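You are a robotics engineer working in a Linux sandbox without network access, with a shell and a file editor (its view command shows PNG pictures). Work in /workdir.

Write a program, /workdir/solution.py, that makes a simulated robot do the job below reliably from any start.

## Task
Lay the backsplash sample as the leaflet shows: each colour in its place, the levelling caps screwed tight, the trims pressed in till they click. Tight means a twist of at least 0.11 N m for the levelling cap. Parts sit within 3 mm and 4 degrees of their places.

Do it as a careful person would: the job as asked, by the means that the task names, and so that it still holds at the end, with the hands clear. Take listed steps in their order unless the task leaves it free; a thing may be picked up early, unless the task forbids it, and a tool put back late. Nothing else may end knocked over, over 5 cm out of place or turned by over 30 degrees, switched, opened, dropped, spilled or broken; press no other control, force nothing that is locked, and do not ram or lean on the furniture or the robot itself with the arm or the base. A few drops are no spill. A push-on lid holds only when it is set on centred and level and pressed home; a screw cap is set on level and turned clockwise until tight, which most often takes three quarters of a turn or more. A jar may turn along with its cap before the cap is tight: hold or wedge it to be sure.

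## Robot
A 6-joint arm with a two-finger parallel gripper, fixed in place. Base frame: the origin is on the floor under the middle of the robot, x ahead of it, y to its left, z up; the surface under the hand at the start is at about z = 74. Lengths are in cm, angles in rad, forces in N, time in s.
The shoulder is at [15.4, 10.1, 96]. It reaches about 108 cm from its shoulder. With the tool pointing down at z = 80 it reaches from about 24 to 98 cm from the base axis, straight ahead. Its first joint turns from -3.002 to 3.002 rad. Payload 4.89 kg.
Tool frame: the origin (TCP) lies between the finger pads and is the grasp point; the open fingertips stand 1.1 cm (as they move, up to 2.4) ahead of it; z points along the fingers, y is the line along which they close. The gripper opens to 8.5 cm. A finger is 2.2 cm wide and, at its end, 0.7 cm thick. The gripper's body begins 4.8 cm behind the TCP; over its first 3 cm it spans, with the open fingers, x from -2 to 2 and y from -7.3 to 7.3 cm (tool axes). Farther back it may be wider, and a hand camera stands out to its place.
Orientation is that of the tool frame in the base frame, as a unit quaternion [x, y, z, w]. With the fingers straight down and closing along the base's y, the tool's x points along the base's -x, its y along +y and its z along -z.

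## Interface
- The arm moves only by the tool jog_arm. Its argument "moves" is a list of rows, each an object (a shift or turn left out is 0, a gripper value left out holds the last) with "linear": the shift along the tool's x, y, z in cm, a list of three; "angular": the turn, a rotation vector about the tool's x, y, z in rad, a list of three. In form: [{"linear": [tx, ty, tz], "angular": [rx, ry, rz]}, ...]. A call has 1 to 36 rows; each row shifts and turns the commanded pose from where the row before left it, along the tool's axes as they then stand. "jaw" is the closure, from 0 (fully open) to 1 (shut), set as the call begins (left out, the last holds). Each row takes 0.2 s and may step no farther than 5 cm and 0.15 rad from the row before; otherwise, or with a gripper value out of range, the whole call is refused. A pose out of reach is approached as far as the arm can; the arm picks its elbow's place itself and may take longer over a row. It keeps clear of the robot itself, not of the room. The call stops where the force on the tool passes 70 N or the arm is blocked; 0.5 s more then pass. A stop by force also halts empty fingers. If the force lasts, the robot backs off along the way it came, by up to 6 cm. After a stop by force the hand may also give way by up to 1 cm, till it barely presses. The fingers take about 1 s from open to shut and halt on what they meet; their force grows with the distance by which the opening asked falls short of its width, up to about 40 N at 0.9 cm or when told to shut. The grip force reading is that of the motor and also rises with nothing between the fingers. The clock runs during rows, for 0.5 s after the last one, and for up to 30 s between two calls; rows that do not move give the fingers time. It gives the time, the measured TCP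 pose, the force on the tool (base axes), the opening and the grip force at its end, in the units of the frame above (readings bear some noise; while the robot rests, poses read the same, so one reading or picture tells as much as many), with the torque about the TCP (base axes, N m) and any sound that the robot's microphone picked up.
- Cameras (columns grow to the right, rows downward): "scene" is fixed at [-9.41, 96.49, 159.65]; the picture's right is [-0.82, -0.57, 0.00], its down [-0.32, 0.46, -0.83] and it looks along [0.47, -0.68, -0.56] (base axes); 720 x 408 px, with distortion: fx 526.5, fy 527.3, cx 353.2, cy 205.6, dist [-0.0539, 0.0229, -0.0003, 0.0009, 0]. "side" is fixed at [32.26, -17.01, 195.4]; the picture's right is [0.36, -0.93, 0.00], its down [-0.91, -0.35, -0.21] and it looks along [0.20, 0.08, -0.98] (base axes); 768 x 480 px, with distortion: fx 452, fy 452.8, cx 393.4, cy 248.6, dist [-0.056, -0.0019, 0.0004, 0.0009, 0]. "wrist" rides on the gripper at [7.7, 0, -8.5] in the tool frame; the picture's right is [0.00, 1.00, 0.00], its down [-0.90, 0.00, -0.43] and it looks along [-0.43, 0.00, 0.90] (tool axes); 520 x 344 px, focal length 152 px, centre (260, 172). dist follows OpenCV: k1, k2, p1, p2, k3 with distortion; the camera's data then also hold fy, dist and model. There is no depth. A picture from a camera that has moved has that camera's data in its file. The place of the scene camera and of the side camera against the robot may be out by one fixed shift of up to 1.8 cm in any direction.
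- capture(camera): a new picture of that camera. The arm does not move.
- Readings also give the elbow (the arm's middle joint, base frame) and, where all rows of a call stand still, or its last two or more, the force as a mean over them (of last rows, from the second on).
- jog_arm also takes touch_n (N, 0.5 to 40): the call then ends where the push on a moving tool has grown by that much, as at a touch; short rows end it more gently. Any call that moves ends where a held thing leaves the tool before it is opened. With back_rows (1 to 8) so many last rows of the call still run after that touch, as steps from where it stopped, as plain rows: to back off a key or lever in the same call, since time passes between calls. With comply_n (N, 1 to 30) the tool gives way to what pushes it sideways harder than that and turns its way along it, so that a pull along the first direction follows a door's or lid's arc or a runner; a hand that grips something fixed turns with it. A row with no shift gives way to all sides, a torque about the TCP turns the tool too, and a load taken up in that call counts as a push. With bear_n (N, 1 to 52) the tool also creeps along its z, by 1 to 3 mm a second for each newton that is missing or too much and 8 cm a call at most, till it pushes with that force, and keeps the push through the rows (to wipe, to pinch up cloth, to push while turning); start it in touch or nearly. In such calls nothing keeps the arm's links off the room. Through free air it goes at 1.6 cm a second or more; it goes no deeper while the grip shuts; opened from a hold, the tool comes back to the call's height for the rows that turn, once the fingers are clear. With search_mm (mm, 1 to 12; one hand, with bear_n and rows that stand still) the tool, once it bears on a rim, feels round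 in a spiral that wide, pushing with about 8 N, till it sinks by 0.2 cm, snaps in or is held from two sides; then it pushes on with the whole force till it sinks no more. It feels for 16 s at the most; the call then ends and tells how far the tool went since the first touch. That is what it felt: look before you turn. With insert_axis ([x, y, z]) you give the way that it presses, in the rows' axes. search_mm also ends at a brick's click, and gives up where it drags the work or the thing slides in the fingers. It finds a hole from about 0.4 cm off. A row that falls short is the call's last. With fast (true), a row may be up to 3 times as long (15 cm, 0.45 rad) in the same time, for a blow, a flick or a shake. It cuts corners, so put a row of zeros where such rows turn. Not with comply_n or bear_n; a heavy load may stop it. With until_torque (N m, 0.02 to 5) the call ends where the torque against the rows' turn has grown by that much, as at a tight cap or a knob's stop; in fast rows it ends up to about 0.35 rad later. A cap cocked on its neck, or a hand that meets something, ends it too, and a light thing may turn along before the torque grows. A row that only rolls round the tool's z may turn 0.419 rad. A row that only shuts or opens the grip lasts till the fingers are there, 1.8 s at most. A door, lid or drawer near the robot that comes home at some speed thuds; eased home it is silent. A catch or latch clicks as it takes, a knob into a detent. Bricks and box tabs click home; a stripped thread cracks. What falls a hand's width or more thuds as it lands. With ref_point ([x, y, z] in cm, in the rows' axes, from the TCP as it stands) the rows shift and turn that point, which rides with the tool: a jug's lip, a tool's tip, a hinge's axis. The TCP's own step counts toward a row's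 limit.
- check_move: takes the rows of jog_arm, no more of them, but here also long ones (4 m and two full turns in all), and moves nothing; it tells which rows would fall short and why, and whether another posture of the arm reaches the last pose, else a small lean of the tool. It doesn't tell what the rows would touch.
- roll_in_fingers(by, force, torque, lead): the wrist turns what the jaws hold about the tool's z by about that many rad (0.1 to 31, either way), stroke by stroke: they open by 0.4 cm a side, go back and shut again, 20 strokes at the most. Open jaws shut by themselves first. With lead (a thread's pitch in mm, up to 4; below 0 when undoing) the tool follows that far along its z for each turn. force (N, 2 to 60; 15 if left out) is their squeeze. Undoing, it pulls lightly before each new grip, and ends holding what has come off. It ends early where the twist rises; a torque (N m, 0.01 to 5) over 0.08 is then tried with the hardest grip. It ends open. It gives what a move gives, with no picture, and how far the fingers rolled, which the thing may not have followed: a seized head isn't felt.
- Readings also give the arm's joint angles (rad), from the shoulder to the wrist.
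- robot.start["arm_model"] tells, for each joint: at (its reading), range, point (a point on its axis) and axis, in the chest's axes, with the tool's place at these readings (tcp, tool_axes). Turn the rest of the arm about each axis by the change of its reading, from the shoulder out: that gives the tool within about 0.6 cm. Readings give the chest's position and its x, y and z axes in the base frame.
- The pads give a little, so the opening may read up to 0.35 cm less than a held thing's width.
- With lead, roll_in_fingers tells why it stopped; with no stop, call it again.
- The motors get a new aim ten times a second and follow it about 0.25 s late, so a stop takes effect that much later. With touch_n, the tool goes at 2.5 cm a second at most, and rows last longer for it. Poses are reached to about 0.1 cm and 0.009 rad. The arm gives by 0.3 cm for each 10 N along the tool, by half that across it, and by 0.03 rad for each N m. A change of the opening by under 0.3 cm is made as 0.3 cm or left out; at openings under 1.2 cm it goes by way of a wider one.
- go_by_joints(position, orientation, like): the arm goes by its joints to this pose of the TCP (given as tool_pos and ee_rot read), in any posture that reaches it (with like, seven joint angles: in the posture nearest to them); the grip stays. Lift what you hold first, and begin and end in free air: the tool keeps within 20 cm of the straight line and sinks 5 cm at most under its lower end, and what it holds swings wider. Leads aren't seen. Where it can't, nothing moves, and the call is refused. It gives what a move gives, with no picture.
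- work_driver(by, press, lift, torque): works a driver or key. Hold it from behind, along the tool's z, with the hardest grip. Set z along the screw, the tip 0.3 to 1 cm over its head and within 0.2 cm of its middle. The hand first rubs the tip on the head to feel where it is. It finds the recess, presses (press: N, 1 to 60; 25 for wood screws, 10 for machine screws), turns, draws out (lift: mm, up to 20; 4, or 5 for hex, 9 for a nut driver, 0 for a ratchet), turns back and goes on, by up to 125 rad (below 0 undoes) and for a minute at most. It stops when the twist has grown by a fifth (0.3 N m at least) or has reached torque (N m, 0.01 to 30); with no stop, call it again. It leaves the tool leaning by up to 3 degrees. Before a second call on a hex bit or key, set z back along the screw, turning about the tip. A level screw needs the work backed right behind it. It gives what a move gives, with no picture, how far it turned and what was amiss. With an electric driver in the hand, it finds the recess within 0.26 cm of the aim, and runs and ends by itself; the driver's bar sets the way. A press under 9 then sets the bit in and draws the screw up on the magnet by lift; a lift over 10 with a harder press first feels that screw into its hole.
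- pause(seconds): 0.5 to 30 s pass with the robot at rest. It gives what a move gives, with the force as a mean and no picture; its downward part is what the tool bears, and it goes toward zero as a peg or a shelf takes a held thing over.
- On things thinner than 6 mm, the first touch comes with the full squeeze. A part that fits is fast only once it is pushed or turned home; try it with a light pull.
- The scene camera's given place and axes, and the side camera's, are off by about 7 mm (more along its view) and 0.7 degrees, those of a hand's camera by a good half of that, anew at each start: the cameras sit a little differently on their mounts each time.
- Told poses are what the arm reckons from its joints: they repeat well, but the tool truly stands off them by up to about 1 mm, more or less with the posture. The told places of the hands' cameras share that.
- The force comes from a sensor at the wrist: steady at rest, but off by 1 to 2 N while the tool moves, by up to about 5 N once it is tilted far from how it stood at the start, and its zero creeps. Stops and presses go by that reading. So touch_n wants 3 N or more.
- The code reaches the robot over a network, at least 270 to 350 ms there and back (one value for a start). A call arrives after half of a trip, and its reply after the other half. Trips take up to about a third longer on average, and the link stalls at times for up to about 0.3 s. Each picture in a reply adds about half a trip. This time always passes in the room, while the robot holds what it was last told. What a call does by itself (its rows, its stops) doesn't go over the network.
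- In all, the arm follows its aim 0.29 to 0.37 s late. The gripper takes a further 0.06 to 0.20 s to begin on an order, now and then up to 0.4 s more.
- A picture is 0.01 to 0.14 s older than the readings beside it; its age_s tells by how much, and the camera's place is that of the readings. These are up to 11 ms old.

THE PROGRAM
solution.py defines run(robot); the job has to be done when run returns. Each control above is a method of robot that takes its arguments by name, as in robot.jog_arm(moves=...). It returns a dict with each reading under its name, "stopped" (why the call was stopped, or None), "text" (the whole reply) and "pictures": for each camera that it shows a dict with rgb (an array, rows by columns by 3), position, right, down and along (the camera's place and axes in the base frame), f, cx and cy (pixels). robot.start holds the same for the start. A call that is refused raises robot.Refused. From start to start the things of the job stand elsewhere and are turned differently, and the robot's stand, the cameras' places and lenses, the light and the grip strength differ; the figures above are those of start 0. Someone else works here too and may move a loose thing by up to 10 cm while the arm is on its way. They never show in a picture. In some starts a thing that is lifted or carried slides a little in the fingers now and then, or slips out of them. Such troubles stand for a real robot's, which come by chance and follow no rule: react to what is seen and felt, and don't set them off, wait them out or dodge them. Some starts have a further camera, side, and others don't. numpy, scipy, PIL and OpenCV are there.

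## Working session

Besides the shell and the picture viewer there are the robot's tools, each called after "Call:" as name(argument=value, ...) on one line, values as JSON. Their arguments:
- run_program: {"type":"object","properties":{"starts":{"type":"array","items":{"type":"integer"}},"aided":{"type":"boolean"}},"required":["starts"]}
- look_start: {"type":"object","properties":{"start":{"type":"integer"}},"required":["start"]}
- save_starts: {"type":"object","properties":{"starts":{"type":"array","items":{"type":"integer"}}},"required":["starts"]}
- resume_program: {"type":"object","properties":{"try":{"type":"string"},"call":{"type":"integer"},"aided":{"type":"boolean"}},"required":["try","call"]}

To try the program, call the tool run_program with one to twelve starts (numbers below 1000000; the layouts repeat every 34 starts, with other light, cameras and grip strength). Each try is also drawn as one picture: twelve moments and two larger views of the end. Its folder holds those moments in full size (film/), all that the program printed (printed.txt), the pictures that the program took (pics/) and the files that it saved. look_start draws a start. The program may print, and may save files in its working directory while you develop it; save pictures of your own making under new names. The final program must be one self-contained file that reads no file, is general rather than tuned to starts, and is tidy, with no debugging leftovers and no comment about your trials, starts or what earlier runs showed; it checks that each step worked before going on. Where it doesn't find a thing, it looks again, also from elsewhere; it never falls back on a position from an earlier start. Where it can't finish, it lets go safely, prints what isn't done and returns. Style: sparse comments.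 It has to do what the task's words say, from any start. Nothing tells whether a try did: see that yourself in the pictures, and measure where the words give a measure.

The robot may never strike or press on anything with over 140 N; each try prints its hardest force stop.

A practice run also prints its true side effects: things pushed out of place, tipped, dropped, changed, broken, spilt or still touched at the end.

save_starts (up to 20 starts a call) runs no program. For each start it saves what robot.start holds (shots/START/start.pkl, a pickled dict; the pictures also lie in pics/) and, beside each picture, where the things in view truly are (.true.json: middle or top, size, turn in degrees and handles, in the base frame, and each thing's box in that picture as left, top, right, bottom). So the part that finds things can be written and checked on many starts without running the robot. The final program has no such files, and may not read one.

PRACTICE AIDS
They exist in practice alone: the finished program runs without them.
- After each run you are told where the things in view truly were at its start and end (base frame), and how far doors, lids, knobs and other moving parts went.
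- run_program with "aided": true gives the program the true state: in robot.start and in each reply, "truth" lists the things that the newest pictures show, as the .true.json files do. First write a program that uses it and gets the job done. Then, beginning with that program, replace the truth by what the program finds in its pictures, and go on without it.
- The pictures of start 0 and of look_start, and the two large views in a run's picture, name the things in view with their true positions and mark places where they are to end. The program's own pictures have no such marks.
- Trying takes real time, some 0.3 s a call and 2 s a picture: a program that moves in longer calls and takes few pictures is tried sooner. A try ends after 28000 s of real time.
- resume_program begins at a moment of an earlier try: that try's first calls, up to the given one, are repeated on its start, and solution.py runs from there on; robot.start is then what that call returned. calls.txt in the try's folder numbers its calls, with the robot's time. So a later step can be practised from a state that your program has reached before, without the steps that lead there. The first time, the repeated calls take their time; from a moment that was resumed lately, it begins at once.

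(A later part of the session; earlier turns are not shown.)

Call:
run_program(starts=[300,301,302,303,304,305,306,307,308,309,310,311], aided=false)

```text
start 300: the program ran to its end; ended at 1557 s after 530 calls; force stops 0; side effects: none; picture: runs/042_start300/film.png
truly, at the start (base frame, cm): backsplash tile middle [51.1, 55.0, 74.5], turned -137.0 degrees; backsplash tile middle [77.3, 47.6, 74.5], turned 17.0 degrees; backsplash tile middle [78.2, 73.6, 74.5], turned -147.0 degrees; backsplash tile middle [92.9, -10.7, 74.5], turned -58.0 degrees; backsplash tile middle [63.6, 46.6, 74.5], turned 11.0 degrees; backsplash tile middle [54.3, 71.2, 74.5], turned -37.0 degrees; backsplash tile middle [68.2, 61.3, 74.5], turned 45.0 degrees; backsplash tile middle [52.1, -5.7, 74.5], turned 139.0 degrees; backsplash tile middle [82.5, -24.9, 74.5], turned 176.0 degrees; levelling cap middle [42.0, 19.6, 75.3], turned 39.0 degrees; levelling cap middle [61.4, -14.0, 75.3], turned -16.0 degrees; levelling cap middle [68.7, -35.0, 75.3], turned 95.0 degrees; levelling cap middle [48.7, -20.5, 75.3], turned 143.0 degrees; long trim middle [77.9, 20.3, 75.2], turned -97.0 degrees; short trim middle [78.1, -12.8, 75.2], turned -30.0 degrees; short trim middle [59.6, -34.8, 74.7], turned 19.0 degrees
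truly, at the end (base frame, cm): backsplash tile middle [67.8, 30.4, 76.5], turned -90.0 degrees; backsplash tile middle [62.5, 30.3, 76.5], turned 90.0 degrees; backsplash tile middle [57.0, 30.4, 76.5], turned -90.0 degrees; backsplash tile middle [57.2, 9.6, 76.5], turned -90.0 degrees; backsplash tile middle [62.5, 19.9, 76.5], turned 90.0 degrees; backsplash tile middle [57.2, 19.9, 76.5], turned -90.0 degrees; backsplash tile middle [67.9, 9.6, 76.5], turned 90.0 degrees; backsplash tile middle [62.5, 9.6, 76.5], turned 90.0 degrees; backsplash tile middle [67.9, 20.0, 76.5], turned -90.0 degrees; levelling cap middle [65.2, 25.2, 78.3], turned 95.0 degrees; levelling cap middle [59.8, 25.2, 78.3], turned 84.0 degrees; levelling cap middle [59.8, 14.8, 78.3], turned 20.0 degrees; levelling cap middle [65.2, 14.8, 78.3], turned 65.0 degrees; long trim middle [71.3, 20.0, 76.8], turned -90.0 degrees; short trim middle [62.5, 3.6, 76.8], turned -90.0 degrees; short trim middle [62.5, 36.3, 76.8], turned -90.0 degrees

start 301: the program ran to its end; ended at 1915 s after 644 calls; force stops 0; side effects: none; picture: runs/042_start301/film.png
truly, at the start (base frame, cm): backsplash tile middle [43.1, 44.5, 74.5], turned 114.0 degrees; backsplash tile middle [71.2, 27.4, 74.5], turned 61.0 degrees; backsplash tile middle [77.5, 41.9, 74.5], turned 12.0 degrees; backsplash tile middle [57.2, -33.8, 74.5], turned 5.0 degrees; backsplash tile middle [53.1, 26.5, 74.5], turned 24.0 degrees; backsplash tile middle [53.2, 47.1, 74.5], turned -95.0 degrees; backsplash tile middle [73.9, 54.5, 74.5], turned -178.0 degrees; backsplash tile middle [45.1, -11.4, 74.5], turned 29.0 degrees; backsplash tile middle [62.6, -48.5, 74.5], turned 117.0 degrees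; levelling cap middle [48.2, -34.5, 75.3], turned -9.0 degrees; levelling cap middle [95.8, -24.5, 75.3], turned -83.0 degrees; levelling cap middle [68.6, -27.7, 75.3], turned -156.0 degrees; levelling cap middle [77.6, -24.1, 75.3], turned 104.0 degrees; long trim middle [77.0, -2.1, 75.2], turned -89.0 degrees; short trim middle [74.3, -34.5, 74.7], turned 89.0 degrees; short trim middle [81.3, -49.0, 74.7], turned 41.0 degrees
truly, at the end (base frame, cm): backsplash tile middle [57.1, 0.0, 76.5], turned -90.0 degrees; backsplash tile middle [67.8, 0.1, 76.5], turned -90.0 degrees; backsplash tile middle [67.9, -10.3, 76.5], turned -89.0 degrees; backsplash tile middle [62.4, 10.4, 76.5], turned -90.0 degrees; backsplash tile middle [62.5, 0.0, 76.5], turned 90.0 degrees; backsplash tile middle [67.8, 10.5, 76.5], turned -90.0 degrees; backsplash tile middle [57.1, 10.4, 76.5], turned 90.0 degrees; backsplash tile middle [62.5, -10.3, 76.5], turned -90.0 degrees; backsplash tile middle [57.2, -10.3, 76.5], turned 90.0 degrees; levelling cap middle [65.2, 5.3, 78.3], turned -62.0 degrees; levelling cap middle [59.8, -5.1, 78.3], turned -171.0 degrees; levelling cap middle [65.2, -5.1, 78.3], turned 126.0 degrees; levelling cap middle [59.8, 5.3, 78.3], turned 29.0 degrees; long trim middle [71.3, 0.1, 76.8], turned -90.0 degrees; short trim middle [62.4, 16.4, 76.8], turned -90.0 degrees; short trim middle [62.6, -16.3, 76.8], turned -90.0 degrees

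start 302: the program ran to its end; ended at 1685 s after 557 calls; force stops 0; side effects: none; picture: runs/042_start302/film.png
truly, at the start (base frame, cm): backsplash tile middle [74.7, 56.4, 74.5], turned 8.0 degrees; backsplash tile middle [68.6, 34.8, 74.5], turned 21.0 degrees; backsplash tile middle [52.2, 60.2, 74.5], turned -173.0 degrees; backsplash tile middle [57.6, -23.5, 74.5], turned -1.0 degrees; backsplash tile middle [44.6, 20.4, 74.5], turned 172.0 degrees; backsplash tile middle [54.7, 48.7, 74.5], turned 20.0 degrees; backsplash tile middle [89.1, 42.9, 74.5], turned 9.0 degrees; backsplash tile middle [58.1, -15.5, 74.5], turned -3.0 degrees; backsplash tile middle [42.7, -27.1, 74.5], turned 141.0 degrees; levelling cap middle [90.6, -13.2, 75.3], turned -92.0 degrees; levelling cap middle [44.0, -36.3, 75.3], turned 173.0 degrees; levelling cap middle [40.3, -2.2, 75.3], turned -80.0 degrees; levelling cap middle [60.4, -41.2, 75.3], turned -164.0 degrees; long trim middle [80.8, 2.9, 75.2], turned -82.0 degrees; short trim middle [76.6, -23.7, 75.2], turned -15.0 degrees; short trim middle [67.8, -24.8, 74.7], turned 164.0 degrees
truly, at the end (base frame, cm): backsplash tile middle [57.2, 10.1, 76.5], turned -90.0 degrees; backsplash tile middle [67.9, 10.0, 76.5], turned -90.0 degrees; backsplash tile middle [67.9, -0.4, 76.5], turned 90.0 degrees; backsplash tile middle [62.6, 20.4, 76.5], turned 90.0 degrees; backsplash tile middle [62.6, 10.1, 76.5], turned 90.0 degrees; backsplash tile middle [67.9, 20.4, 76.5], turned 90.0 degrees; backsplash tile middle [57.2, 20.4, 76.5], turned 90.0 degrees; backsplash tile middle [62.6, -0.3, 76.5], turned -90.0 degrees; backsplash tile middle [57.2, -0.3, 76.5], turned 90.0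 degrees; levelling cap middle [59.9, 4.8, 78.3], turned -174.0 degrees; levelling cap middle [59.9, 15.2, 78.3], turned 60.0 degrees; levelling cap middle [65.3, 15.2, 78.3], turned 126.0 degrees; levelling cap middle [65.3, 4.8, 78.3], turned 84.0 degrees; long trim middle [71.4, 10.0, 76.8], turned -90.0 degrees; short trim middle [62.5, -6.3, 76.8], turned 90.0 degrees; short trim middle [62.6, 26.4, 76.8], turned 90.0 degrees

start 303: the program ran to its end; ended at 1976 s after 674 calls; force stops 0; side effects: none; picture: runs/042_start303/film.png
truly, at the start (base frame, cm): backsplash tile middle [58.2, 53.5, 74.5], turned -137.0 degrees; backsplash tile middle [75.2, 38.8, 74.5], turned -180.0 degrees; backsplash tile middle [74.2, 57.3, 74.5], turned 2.0 degrees; backsplash tile middle [66.0, -20.3, 74.5], turned -169.0 degrees; backsplash tile middle [61.9, 39.6, 74.5], turned 180.0 degrees; backsplash tile middle [67.7, 67.6, 74.5], turned -71.0 degrees; backsplash tile middle [76.5, 48.6, 74.5], turned 13.0 degrees; backsplash tile middle [60.3, -11.0, 74.5], turned -22.0 degrees; backsplash tile middle [48.3, -34.5, 74.5], turned 111.0 degrees; levelling cap middle [72.2, -8.9, 75.3], turned 29.0 degrees; levelling cap middle [83.3, -0.3, 75.3], turned 175.0 degrees; levelling cap middle [56.1, -29.8, 75.3], turned -89.0 degrees; levelling cap middle [63.8, -29.6, 75.3], turned 51.0 degrees; long trim middle [78.0, 4.7, 75.2], turned -86.0 degrees; short trim middle [78.1, -34.4, 74.7], turned 169.0 degrees; short trim middle [89.2, -15.8, 74.7], turned -11.0 degrees
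truly, at the end (base frame, cm): backsplash tile middle [67.9, 25.4, 76.5], turned -90.0 degrees; backsplash tile middle [67.9, 15.0, 76.5], turned -90.0 degrees; backsplash tile middle [57.2, 25.4, 76.5], turned 90.0 degrees; backsplash tile middle [62.5, 25.4, 76.5], turned -90.0 degrees; backsplash tile middle [62.5, 15.0, 76.5], turned -90.0 degrees; backsplash tile middle [57.2, 15.1, 76.5], turned -90.0 degrees; backsplash tile middle [67.9, 4.6, 76.5], turned -90.0 degrees; backsplash tile middle [62.6, 4.7, 76.5], turned -90.0 degrees; backsplash tile middle [57.1, 4.7, 76.5], turned 90.0 degrees; levelling cap middle [59.8, 20.2, 78.3], turned 111.0 degrees; levelling cap middle [59.8, 9.8, 78.3], turned 78.0 degrees; levelling cap middle [65.2, 20.2, 78.3], turned 141.0 degrees; levelling cap middle [65.2, 9.8, 78.3], turned -24.0 degrees; long trim middle [71.4, 15.0, 76.8], turned -90.0 degrees; short trim middle [62.5, 31.3, 76.8], turned 90.0 degrees; short trim middle [62.5, -1.3, 76.8], turned 90.0 degrees

start 304: the program ran to its end; ended at 1871 s after 694 calls; force stops 0; side effects: none; picture: runs/042_start304/film.png
truly, at the start (base frame, cm): backsplash tile middle [52.4, 45.0, 74.5], turned -9.0 degrees; backsplash tile middle [63.6, 34.3, 74.5], turned 11.0 degrees; backsplash tile middle [73.9, 53.3, 74.5], turned 176.0 degrees; backsplash tile middle [52.7, -24.9, 74.5], turned -10.0 degrees; backsplash tile middle [36.6, 31.0, 74.5], turned -159.0 degrees; backsplash tile middle [54.8, 62.5, 74.5], turned 48.0 degrees; backsplash tile middle [70.5, 43.8, 74.5], turned -8.0 degrees; backsplash tile middle [70.4, -32.4, 74.5], turned 40.0 degrees; backsplash tile middle [56.0, -36.3, 74.5], turned -16.0 degrees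; levelling cap middle [64.1, -20.4, 75.3], turned -108.0 degrees; levelling cap middle [89.5, -11.7, 75.3], turned -112.0 degrees; levelling cap middle [74.7, -45.0, 75.3], turned 69.0 degrees; levelling cap middle [91.9, -21.2, 75.3], turned -119.0 degrees; long trim middle [76.8, 4.0, 75.2], turned -90.0 degrees; short trim middle [45.7, -43.4, 74.7], turned 91.0 degrees; short trim middle [79.1, -21.6, 74.7], turned 86.0 degrees
truly, at the end (base frame, cm): backsplash tile middle [62.6, -0.3, 76.5], turned -90.0 degrees; backsplash tile middle [62.5, 20.4, 76.5], turned 90.0 degrees; backsplash tile middle [57.1, 20.4, 76.5], turned -90.0 degrees; backsplash tile middle [57.2, -0.3, 76.5], turned -90.0 degrees; backsplash tile middle [68.0, -0.3, 76.5], turned 90.0 degrees; backsplash tile middle [67.9, 20.4, 76.5], turned 90.0 degrees; backsplash tile middle [62.5, 10.1, 76.5], turned -90.0 degrees; backsplash tile middle [57.2, 10.1, 76.5], turned 90.0 degrees; backsplash tile middle [67.9, 10.1, 76.5], turned -90.0 degrees; levelling cap middle [65.2, 15.2, 78.3], turned -1.0 degrees; levelling cap middle [59.9, 4.8, 78.3], turned 85.0 degrees; levelling cap middle [65.3, 4.8, 78.3], turned -60.0 degrees; levelling cap middle [59.8, 15.2, 78.3], turned -8.0 degrees; long trim middle [71.4, 10.1, 76.8], turned -90.0 degrees; short trim middle [62.6, -6.3, 76.8], turned -90.0 degrees; short trim middle [62.5, 26.4, 76.8], turned -90.0 degrees

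start 305: the program ran to its end; ended at 1554 s after 514 calls; force stops 0; side effects: none; picture: runs/042_start305/film.png
truly, at the start (base frame, cm): backsplash tile middle [45.4, 41.5, 74.5], turned 26.0 degrees; backsplash tile middle [80.9, 32.0, 74.5], turned -119.0 degrees; backsplash tile middle [72.4, 59.4, 74.5], turned 76.0 degrees; backsplash tile middle [71.1, -14.1, 74.5], turned -4.0 degrees; backsplash tile middle [64.0, 34.8, 74.5], turned 4.0 degrees; backsplash tile middle [51.9, 52.6, 74.5], turned -161.0 degrees; backsplash tile middle [73.3, 48.6, 74.5], turned -13.0 degrees; backsplash tile middle [54.8, -19.2, 74.5], turned -9.0 degrees; backsplash tile middle [46.3, -32.2, 74.5], turned 99.0 degrees; levelling cap middle [74.5, -24.2, 75.3], turned 120.0 degrees; levelling cap middle [43.6, 8.9, 75.3], turned -110.0 degrees; levelling cap middle [81.0, -33.5, 75.3], turned -90.0 degrees; levelling cap middle [59.5, -41.5, 75.3], turned 169.0 degrees; long trim middle [82.5, 7.0, 75.2], turned -82.0 degrees; short trim middle [82.1, -20.8, 75.2], turned 0.0 degrees; short trim middle [90.1, -22.1, 74.7], turned -11.0 degrees
truly, at the end (base frame, cm): backsplash tile middle [57.0, 10.1, 76.5], turned -90.0 degrees; backsplash tile middle [57.0, -0.3, 76.5], turned 90.0 degrees; backsplash tile middle [57.1, 20.4, 76.5], turned 90.0 degrees; backsplash tile middle [62.4, 20.4, 76.5], turned 89.0 degrees; backsplash tile middle [62.4, 10.1, 76.5], turned -90.0 degrees; backsplash tile middle [67.8, 20.4, 76.5], turned -90.0 degrees; backsplash tile middle [67.7, -0.3, 76.5], turned -90.0 degrees; backsplash tile middle [62.4, -0.3, 76.5], turned -90.0 degrees; backsplash tile middle [67.7, 10.0, 76.5], turned 90.0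 degrees; levelling cap middle [65.1, 4.9, 78.3], turned 50.0 degrees; levelling cap middle [65.1, 15.3, 78.3], turned -54.0 degrees; levelling cap middle [59.7, 4.9, 78.3], turned -164.0 degrees; levelling cap middle [59.7, 15.3, 78.3], turned 116.0 degrees; long trim middle [71.2, 10.0, 76.8], turned -90.0 degrees; short trim middle [62.4, 26.4, 76.8], turned 90.0 degrees; short trim middle [62.4, -6.3, 76.8], turned 90.0 degrees

start 306: the program ran to its end; ended at 1838 s after 607 calls; force stops 0; side effects: none; picture: runs/042_start306/film.png
truly, at the start (base frame, cm): backsplash tile middle [79.9, 39.6, 74.5], turned -26.0 degrees; backsplash tile middle [71.0, 14.8, 74.5], turned 0.0 degrees; backsplash tile middle [44.2, 11.3, 74.5], turned 34.0 degrees; backsplash tile middle [45.1, -37.4, 74.5], turned 99.0 degrees; backsplash tile middle [58.1, 14.7, 74.5], turned 3.0 degrees; backsplash tile middle [49.6, 40.0, 74.5], turned -125.0 degrees; backsplash tile middle [85.0, 23.2, 74.5], turned 16.0 degrees; backsplash tile middle [56.4, -37.8, 74.5], turned -38.0 degrees; backsplash tile middle [52.8, -58.2, 74.5], turned -107.0 degrees; levelling cap middle [67.0, -35.3, 75.3], turned -19.0 degrees; levelling cap middle [82.5, -52.8, 75.3], turned -53.0 degrees; levelling cap middle [80.8, -24.0, 75.3], turned 128.0 degrees; levelling cap middle [61.2, -49.4, 75.3], turned 134.0 degrees; long trim middle [75.7, -10.2, 75.2], turned -90.0 degrees; short trim middle [74.3, -39.6, 75.2], turned 5.0 degrees; short trim middle [81.9, -40.0, 75.2], turned 16.0 degrees
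truly, at the end (base frame, cm): backsplash tile middle [57.2, -9.9, 76.5], turned -90.0 degrees; backsplash tile middle [67.9, -9.9, 76.5], turned -90.0 degrees; backsplash tile middle [67.9, -20.3, 76.5], turned -90.0 degrees; backsplash tile middle [62.5, 0.4, 76.5], turned 90.0 degrees; backsplash tile middle [62.5, -9.9, 76.5], turned -90.0 degrees; backsplash tile middle [67.9, 0.4, 76.5], turned 90.0 degrees; backsplash tile middle [57.1, 0.4, 76.5], turned -89.0 degrees; backsplash tile middle [62.5, -20.3, 76.5], turned -90.0 degrees; backsplash tile middle [57.2, -20.3, 76.5], turned -90.0 degrees; levelling cap middle [65.2, -4.7, 78.3], turned -98.0 degrees; levelling cap middle [59.8, -15.1, 78.3], turned -111.0 degrees; levelling cap middle [59.8, -4.7, 78.3], turned 8.0 degrees; levelling cap middle [65.2, -15.1, 78.3], turned 82.0 degrees; long trim middle [71.3, -9.9, 76.8], turned -90.0 degrees; short trim middle [62.5, 6.4, 76.8], turned 90.0 degrees; short trim middle [62.5, -26.2, 76.8], turned 90.0 degrees

start 307: the program ran to its end; ended at 1840 s after 684 calls; force stops 0; side effects: none; picture: runs/042_start307/film.png
truly, at the start (base frame, cm): backsplash tile middle [54.5, 50.3, 74.5], turned 168.0 degrees; backsplash tile middle [66.0, 34.2, 74.5], turned 171.0 degrees; backsplash tile middle [88.5, 51.0, 74.5], turned -13.0 degrees; backsplash tile middle [41.9, -35.4, 74.5], turned -127.0 degrees; backsplash tile middle [72.9, 45.9, 74.5], turned 59.0 degrees; backsplash tile middle [47.1, 33.0, 74.5], turned 87.0 degrees; backsplash tile middle [59.0, 61.9, 74.5], turned 149.0 degrees; backsplash tile middle [42.0, -10.0, 74.5], turned 5.0 degrees; backsplash tile middle [73.7, -44.1, 74.5], turned 162.0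 degrees; levelling cap middle [76.0, -16.4, 75.3], turned -15.0 degrees; levelling cap middle [52.3, -28.1, 75.3], turned 127.0 degrees; levelling cap middle [82.4, -7.8, 75.3], turned 141.0 degrees; levelling cap middle [53.7, -20.7, 75.3], turned 22.0 degrees; long trim middle [77.5, 11.1, 75.2], turned -90.0 degrees; short trim middle [69.0, -30.8, 74.7], turned 89.0 degrees; short trim middle [89.8, -26.4, 74.7], turned 35.0 degrees
truly, at the end (base frame, cm): backsplash tile middle [57.2, 10.1, 76.5], turned 90.0 degrees; backsplash tile middle [62.5, 20.4, 76.5], turned -90.0 degrees; backsplash tile middle [57.1, 20.4, 76.5], turned 90.0 degrees; backsplash tile middle [57.2, -0.3, 76.5], turned -90.0 degrees; backsplash tile middle [62.5, 10.0, 76.5], turned 90.0 degrees; backsplash tile middle [67.9, 20.4, 76.5], turned 90.0 degrees; backsplash tile middle [67.9, -0.3, 76.5], turned 90.0 degrees; backsplash tile middle [62.6, -0.3, 76.5], turned -90.0 degrees; backsplash tile middle [67.9, 10.1, 76.5], turned 90.0 degrees; levelling cap middle [59.8, 15.2, 78.3], turned 87.0 degrees; levelling cap middle [65.3, 4.9, 78.3], turned 51.0 degrees; levelling cap middle [59.9, 4.8, 78.3], turned 38.0 degrees; levelling cap middle [65.2, 15.3, 78.3], turned 123.0 degrees; long trim middle [71.4, 10.1, 76.8], turned -90.0 degrees; short trim middle [62.5, 26.4, 76.8], turned -90.0 degrees; short trim middle [62.6, -6.3, 76.8], turned -90.0 degrees

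start 308: the program ran to its end; ended at 1861 s after 635 calls; force stops 0; side effects: none; picture: runs/042_start308/film.png
truly, at the start (base frame, cm): backsplash tile middle [15.9, 84.5, 74.5], turned 13.0 degrees; backsplash tile middle [30.4, 72.9, 74.5], turned 171.0 degrees; backsplash tile middle [40.5, 84.7, 74.5], turned -26.0 degrees; backsplash tile middle [66.3, 19.6, 74.5], turned 27.0 degrees; backsplash tile middle [24.5, 64.3, 74.5], turned 122.0 degrees; backsplash tile middle [-0.3, 53.6, 74.5], turned 58.0 degrees; backsplash tile middle [15.7, 58.4, 74.5], turned 144.0 degrees; backsplash tile middle [38.3, 23.2, 74.5], turned -108.0 degrees; backsplash tile middle [66.4, 6.7, 74.5], turned 36.0 degrees; levelling cap middle [84.4, 36.9, 75.3], turned 5.0 degrees; levelling cap middle [82.1, 29.4, 75.3], turned 100.0 degrees; levelling cap middle [57.2, 24.7, 75.3], turned 32.0 degrees; levelling cap middle [85.3, 15.7, 75.3], turned 154.0 degrees; long trim middle [55.8, 58.6, 75.2], turned -38.0 degrees; short trim middle [71.1, 30.8, 75.2], turned 43.0 degrees; short trim middle [80.2, 41.4, 74.7], turned -55.0 degrees
truly, at the end (base frame, cm): backsplash tile middle [40.4, 40.6, 76.5], turned -45.0 degrees; backsplash tile middle [47.7, 33.2, 76.5], turned 135.0 degrees; backsplash tile middle [33.1, 47.8, 76.5], turned -45.0 degrees; backsplash tile middle [36.9, 51.6, 76.5], turned 135.0 degrees; backsplash tile middle [55.3, 40.8, 76.5], turned -45.0 degrees; backsplash tile middle [40.6, 55.4, 76.5], turned 135.0 degrees; backsplash tile middle [44.2, 44.4, 76.5], turned 135.0 degrees; backsplash tile middle [51.6, 37.1, 76.5], turned 135.0 degrees; backsplash tile middle [48.0, 48.1, 76.5], turned -45.0 degrees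; levelling cap middle [38.6, 46.1, 78.3], turned -73.0 degrees; levelling cap middle [42.4, 49.9, 78.3], turned 24.0 degrees; levelling cap middle [46.0, 38.7, 78.3], turned -52.0 degrees; levelling cap middle [49.8, 42.6, 78.3], turned 105.0 degrees; long trim middle [50.4, 50.6, 76.8], turned -45.0 degrees; short trim middle [32.6, 55.8, 76.8], turned 135.0 degrees; short trim middle [55.8, 32.8, 76.8], turned 135.0 degrees

start 309: the program ran to its end; ended at 1519 s after 494 calls; force stops 0; side effects: none; picture: runs/042_start309/film.png
truly, at the start (base frame, cm): backsplash tile middle [17.0, 66.2, 74.5], turned 44.0 degrees; backsplash tile middle [31.4, 79.8, 74.5], turned -120.0 degrees; backsplash tile middle [20.6, 80.7, 74.5], turned 45.0 degrees; backsplash tile middle [84.5, 15.1, 74.5], turned 67.0 degrees; backsplash tile middle [16.9, 35.4, 74.5], turned -132.0 degrees; backsplash tile middle [5.1, 60.8, 74.5], turned -45.0 degrees; backsplash tile middle [7.3, 87.7, 74.5], turned 29.0 degrees; backsplash tile middle [63.4, 21.1, 74.5], turned 125.0 degrees; backsplash tile middle [57.4, 6.1, 74.5], turned 166.0 degrees; levelling cap middle [71.5, 45.9, 75.3], turned -68.0 degrees; levelling cap middle [87.2, 36.1, 75.3], turned -24.0 degrees; levelling cap middle [73.9, 6.8, 75.3], turned -26.0 degrees; levelling cap middle [90.5, 26.3, 75.3], turned -164.0 degrees; long trim middle [50.6, 60.3, 75.2], turned -41.0 degrees; short trim middle [70.5, 26.0, 75.2], turned 45.0 degrees; short trim middle [73.7, 30.6, 75.2], turned 57.0 degrees
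truly, at the end (base frame, cm): backsplash tile middle [40.6, 55.2, 76.5], turned 135.0 degrees; backsplash tile middle [47.9, 47.9, 76.5], turned 135.0 degrees; backsplash tile middle [55.2, 40.6, 76.5], turned -45.0 degrees; backsplash tile middle [47.6, 33.0, 76.5], turned -45.0 degrees; backsplash tile middle [44.1, 44.1, 76.5], turned 135.0 degrees; backsplash tile middle [51.4, 36.8, 76.5], turned 135.0 degrees; backsplash tile middle [33.0, 47.6, 76.5], turned 135.0 degrees; backsplash tile middle [40.3, 40.4, 76.5], turned 135.0 degrees; backsplash tile middle [36.7, 51.4, 76.5], turned 135.0 degrees; levelling cap middle [49.7, 42.4, 78.3], turned -166.0 degrees; levelling cap middle [38.5, 45.9, 78.3], turned -102.0 degrees; levelling cap middle [42.3, 49.7, 78.3], turned -83.0 degrees; levelling cap middle [45.9, 38.5, 78.3], turned 123.0 degrees; long trim middle [50.3, 50.4, 76.8], turned -45.0 degrees; short trim middle [55.7, 32.6, 76.8], turned 135.0 degrees; short trim middle [32.5, 55.7, 76.8], turned 135.0 degrees

start 310: the program ran to its end; ended at 1863 s after 713 calls; force stops 0; side effects: none; picture: runs/042_start310/film.png
truly, at the start (base frame, cm): backsplash tile middle [53.6, 57.1, 74.5], turned 169.0 degrees; backsplash tile middle [82.7, 45.3, 74.5], turned 4.0 degrees; backsplash tile middle [82.3, 67.9, 74.5], turned -111.0 degrees; backsplash tile middle [47.1, -19.7, 74.5], turned 62.0 degrees; backsplash tile middle [54.4, 36.3, 74.5], turned -5.0 degrees; backsplash tile middle [62.1, 68.4, 74.5], turned -15.0 degrees; backsplash tile middle [74.6, 55.3, 74.5], turned 160.0 degrees; backsplash tile middle [47.0, -0.5, 74.5], turned 52.0 degrees; backsplash tile middle [57.0, -27.2, 74.5], turned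 -79.0 degrees; levelling cap middle [88.0, -5.0, 75.3], turned -23.0 degrees; levelling cap middle [78.8, -5.7, 75.3], turned -176.0 degrees; levelling cap middle [77.9, -21.8, 75.3], turned -3.0 degrees; levelling cap middle [58.3, 0.8, 75.3], turned -89.0 degrees; long trim middle [87.1, 22.2, 75.2], turned -85.0 degrees; short trim middle [73.8, -13.5, 74.7], turned 88.0 degrees; short trim middle [93.8, -21.4, 74.7], turned 142.0 degrees
truly, at the end (base frame, cm): backsplash tile middle [77.9, 30.4, 76.5], turned -90.0 degrees; backsplash tile middle [72.6, 30.4, 76.5], turned 90.0 degrees; backsplash tile middle [67.1, 30.5, 76.5], turned -90.0 degrees; backsplash tile middle [67.2, 9.7, 76.5], turned 90.0 degrees; backsplash tile middle [72.5, 20.0, 76.5], turned 90.0 degrees; backsplash tile middle [67.2, 20.1, 76.5], turned 90.0 degrees; backsplash tile middle [78.0, 9.7, 76.5], turned 90.0 degrees; backsplash tile middle [72.6, 9.7, 76.5], turned 90.0 degrees; backsplash tile middle [77.9, 20.1, 76.5], turned -90.0 degrees; levelling cap middle [69.9, 14.9, 78.3], turned 55.0 degrees; levelling cap middle [75.3, 14.9, 78.3], turned -94.0 degrees; levelling cap middle [69.9, 25.3, 78.3], turned 95.0 degrees; levelling cap middle [75.3, 25.3, 78.3], turned -7.0 degrees; long trim middle [81.4, 20.1, 76.8], turned -90.0 degrees; short trim middle [72.6, 36.4, 76.8], turned -90.0 degrees; short trim middle [72.6, 3.7, 76.8], turned -90.0 degrees

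start 311: the program ran to its end; ended at 1854 s after 646 calls; force stops 0; side effects: none; picture: runs/042_start311/film.png
truly, at the start (base frame, cm): backsplash tile middle [45.7, 61.2, 74.5], turned 157.0 degrees; backsplash tile middle [80.2, 58.9, 74.5], turned 89.0 degrees; backsplash tile middle [71.1, 73.7, 74.5], turned 4.0 degrees; backsplash tile middle [53.7, -2.9, 74.5], turned -4.0 degrees; backsplash tile middle [45.8, 45.7, 74.5], turned -7.0 degrees; backsplash tile middle [46.1, 76.1, 74.5], turned 80.0 degrees; backsplash tile middle [66.4, 61.1, 74.5], turned 132.0 degrees; backsplash tile middle [52.6, 6.5, 74.5], turned 5.0 degrees; backsplash tile middle [64.6, -18.6, 74.5], turned -103.0 degrees; levelling cap middle [54.4, -19.2, 75.3], turned 2.0 degrees; levelling cap middle [61.8, 4.0, 75.3], turned -122.0 degrees; levelling cap middle [79.3, -24.3, 75.3], turned -132.0 degrees; levelling cap middle [57.2, -12.7, 75.3], turned -19.0 degrees; long trim middle [79.9, 26.3, 75.2], turned -99.0 degrees; short trim middle [72.6, -2.5, 75.2], turned 4.0 degrees; short trim middle [79.5, -3.4, 74.7], turned 13.0 degrees
truly, at the end (base frame, cm): backsplash tile middle [67.9, 40.4, 76.5], turned -90.0 degrees; backsplash tile middle [57.2, 19.7, 76.5], turned 90.0 degrees; backsplash tile middle [57.2, 40.4, 76.5], turned 90.0 degrees; backsplash tile middle [62.5, 40.4, 76.5], turned 90.0 degrees; backsplash tile middle [62.6, 30.0, 76.5], turned 90.0 degrees; backsplash tile middle [57.2, 30.0, 76.5], turned 90.0 degrees; backsplash tile middle [68.0, 19.7, 76.5], turned 90.0 degrees; backsplash tile middle [62.6, 19.7, 76.5], turned 90.0 degrees; backsplash tile middle [67.9, 30.1, 76.5], turned 90.0 degrees;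 levelling cap middle [59.9, 35.2, 78.3], turned 109.0 degrees; levelling cap middle [65.3, 24.9, 78.3], turned -40.0 degrees; levelling cap middle [59.9, 24.8, 78.3], turned 107.0 degrees; levelling cap middle [65.3, 35.3, 78.3], turned 88.0 degrees; long trim middle [71.4, 30.1, 76.8], turned -90.0 degrees; short trim middle [62.6, 13.7, 76.8], turned 90.0 degrees; short trim middle [62.5, 46.4, 76.8], turned -90.0 degrees
```

```bash
cd /workdir; cmp solution.py final_042.py && echo same; ls runs/042_start300 runs/042_start300/film; ls runs/042_start300/pics | tail -4; head -c 900 runs/042_start300/calls.txt; echo; tail -n 4 runs/042_start300/calls.txt | cut -c1-300; wc -c runs/042_*/printed.txt | tail -13
```

```text
same
runs/042_start300:
calls.txt
film
film.png
pics
printed.txt
solution.py

runs/042_start300/film:
00_0s.png
01_47s.png
02_94s.png
03_136s.png
04_192s.png
05_276s.png
06_435s.png
07_601s.png
08_855s.png
09_1110s.png
10_1353s.png
11_1557s.png
546_wrist.json
546_wrist.png
579_wrist.json
579_wrist.png
1 3.5 s jog_arm
2 3.9 s capture
3 7.5 s jog_arm
4 7.8 s capture
5 10.1 s jog_arm
6 10.4 s capture
7 15.0 s jog_arm
8 15.3 s capture
9 17.4 s jog_arm
10 17.8 s capture
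11 23.9 s jog_arm
12 24.2 s capture
13 26.4 s jog_arm
14 26.8 s capture
15 29.3 s jog_arm
16 33.7 s jog_arm
17 34.0 s capture
18 38.1 s jog_arm
19 38.4 s capture
20 42.2 s jog_arm
21 42.5 s capture
22 46.6 s jog_arm
23 47.0 s capture
24 50.9 s jog_arm
25 51.1 s capture
26 55.0 s jog_arm
27 55.4 s capture
28 59.5 s jog_arm
29 59.8 s capture
30 63.9 s jog_arm
31 64.3 s capture
32 78.2 s jog_arm
33 78.5 s capture
34 83.8 s jog_arm
35 84.2 s capture
36 85.9 s jog_arm
37 88.9 s jog_arm
38 92.0 s jog_arm
39 94.4 s jog_arm
40 96.0 s jog_arm
41 100.5 s jog_arm
42 102.1 s jog_arm
43 102.5 s capture
44 105.0 s jog_arm
45 107.3 s jog_arm
46 109.9 s jog_arm
47 111.9 s jog_arm
48 113.9 s jog_arm
49 115.8 s jog_arm
50 117.0 s jog_arm
51 
527 1547.7 s jog_arm
528 1552.2 s jog_arm
529 1555.1 s jog_arm
530 1557.1 s jog_arm
0 runs/042_start300/printed.txt
0 runs/042_start301/printed.txt
0 runs/042_start302/printed.txt
0 runs/042_start303/printed.txt
0 runs/042_start304/printed.txt
0 runs/042_start305/printed.txt
0 runs/042_start306/printed.txt
0 runs/042_start307/printed.txt
0 runs/042_start308/printed.txt
0 runs/042_start309/printed.txt
0 runs/042_start310/printed.txt
0 runs/042_start311/printed.txt
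0 total
```

View /workdir/runs/042_start310/film.png

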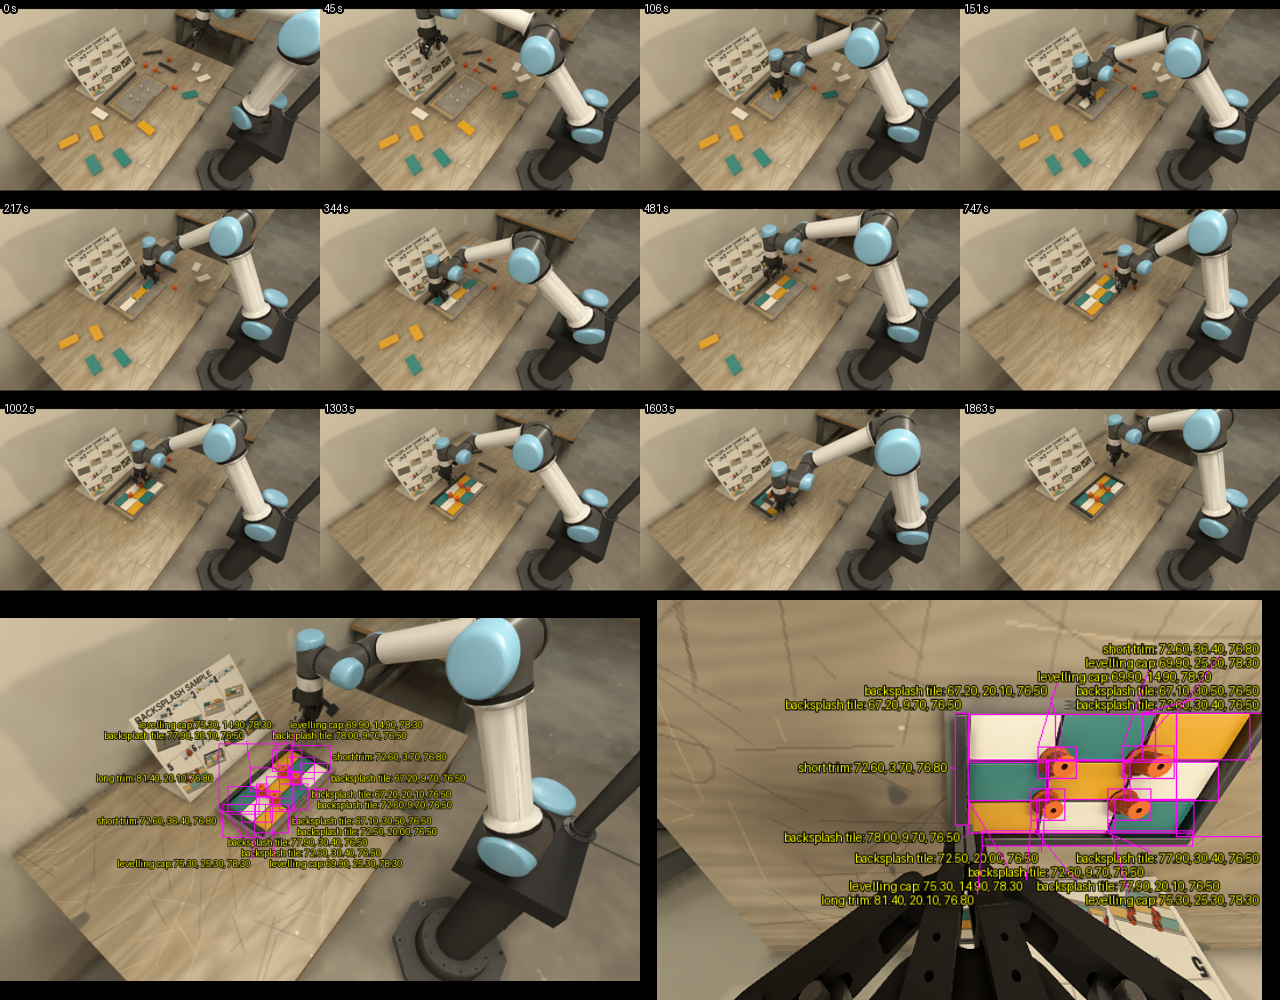

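```bash
cd /workdir; cmp solution.py final_042.py && echo same; ls runs | grep 042; ls runs/042_start300; ls runs/042_start300/film; for s in 300 301 302 303 304 305 306 307 308 309 310 311; do echo $s $(ls runs/042_start$s/pics/*wrist.png | wc -l) $(wc -l < runs/042_start$s/calls.txt) $(wc -c < runs/042_start$s/printed.txt); done; head -30 runs/042_start300/calls.txt
```

```text
same
042_start300
042_start301
042_start302
042_start303
042_start304
042_start305
042_start306
042_start307
042_start308
042_start309
042_start310
042_start311
calls.txt
film
film.png
pics
printed.txt
solution.py
00_0s.png
01_47s.png
02_94s.png
03_136s.png
04_192s.png
05_276s.png
06_435s.png
07_601s.png
08_855s.png
09_1110s.png
10_1353s.png
11_1557s.png
300 71 530 0
301 95 644 0
302 77 557 0
303 108 674 0
304 82 694 0
305 72 514 0
306 100 607 0
307 77 684 0
308 84 635 0
309 68 494 0
310 83 713 0
311 87 646 0
1 3.5 s jog_arm
2 3.9 s capture
3 7.5 s jog_arm
4 7.8 s capture
5 10.1 s jog_arm
6 10.4 s capture
7 15.0 s jog_arm
8 15.3 s capture
9 17.4 s jog_arm
10 17.8 s capture
11 23.9 s jog_arm
12 24.2 s capture
13 26.4 s jog_arm
14 26.8 s capture
15 29.3 s jog_arm
16 33.7 s jog_arm
17 34.0 s capture
18 38.1 s jog_arm
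19 38.4 s capture
20 42.2 s jog_arm
21 42.5 s capture
22 46.6 s jog_arm
23 47.0 s capture
24 50.9 s jog_arm
25 51.1 s capture
26 55.0 s jog_arm
27 55.4 s capture
28 59.5 s jog_arm
29 59.8 s capture
30 63.9 s jog_arm
```

```bash
cd /workdir; python3 - <<'E'
from PIL import Image, ImageDraw
import glob
ims=[]
for s in range(300,312):
    f=sorted(glob.glob(f'runs/042_start{s}/pics/*wrist.png'), key=lambda p:int(p.split('/')[-1].split('_')[0]))[-1]
    im=Image.open(f).convert('RGB'); ImageDraw.Draw(im).text((5,5),str(s),fill=(255,0,0)); ims.append(im)
W,H=ims[0].size
M=Image.new('RGB',(W*3,H*4))
for i,im in enumerate(ims): M.paste(im,((i%3)*W,(i//3)*H))
M.save('/workdir/m042.png'); print(M.size)
print(Image.open('runs/042_start300/film.png').size, Image.open('runs/042_start300/film/11_1557s.png').size)
E
```

```text
(1560, 1376)
(1280, 1000) (640, 400)
```

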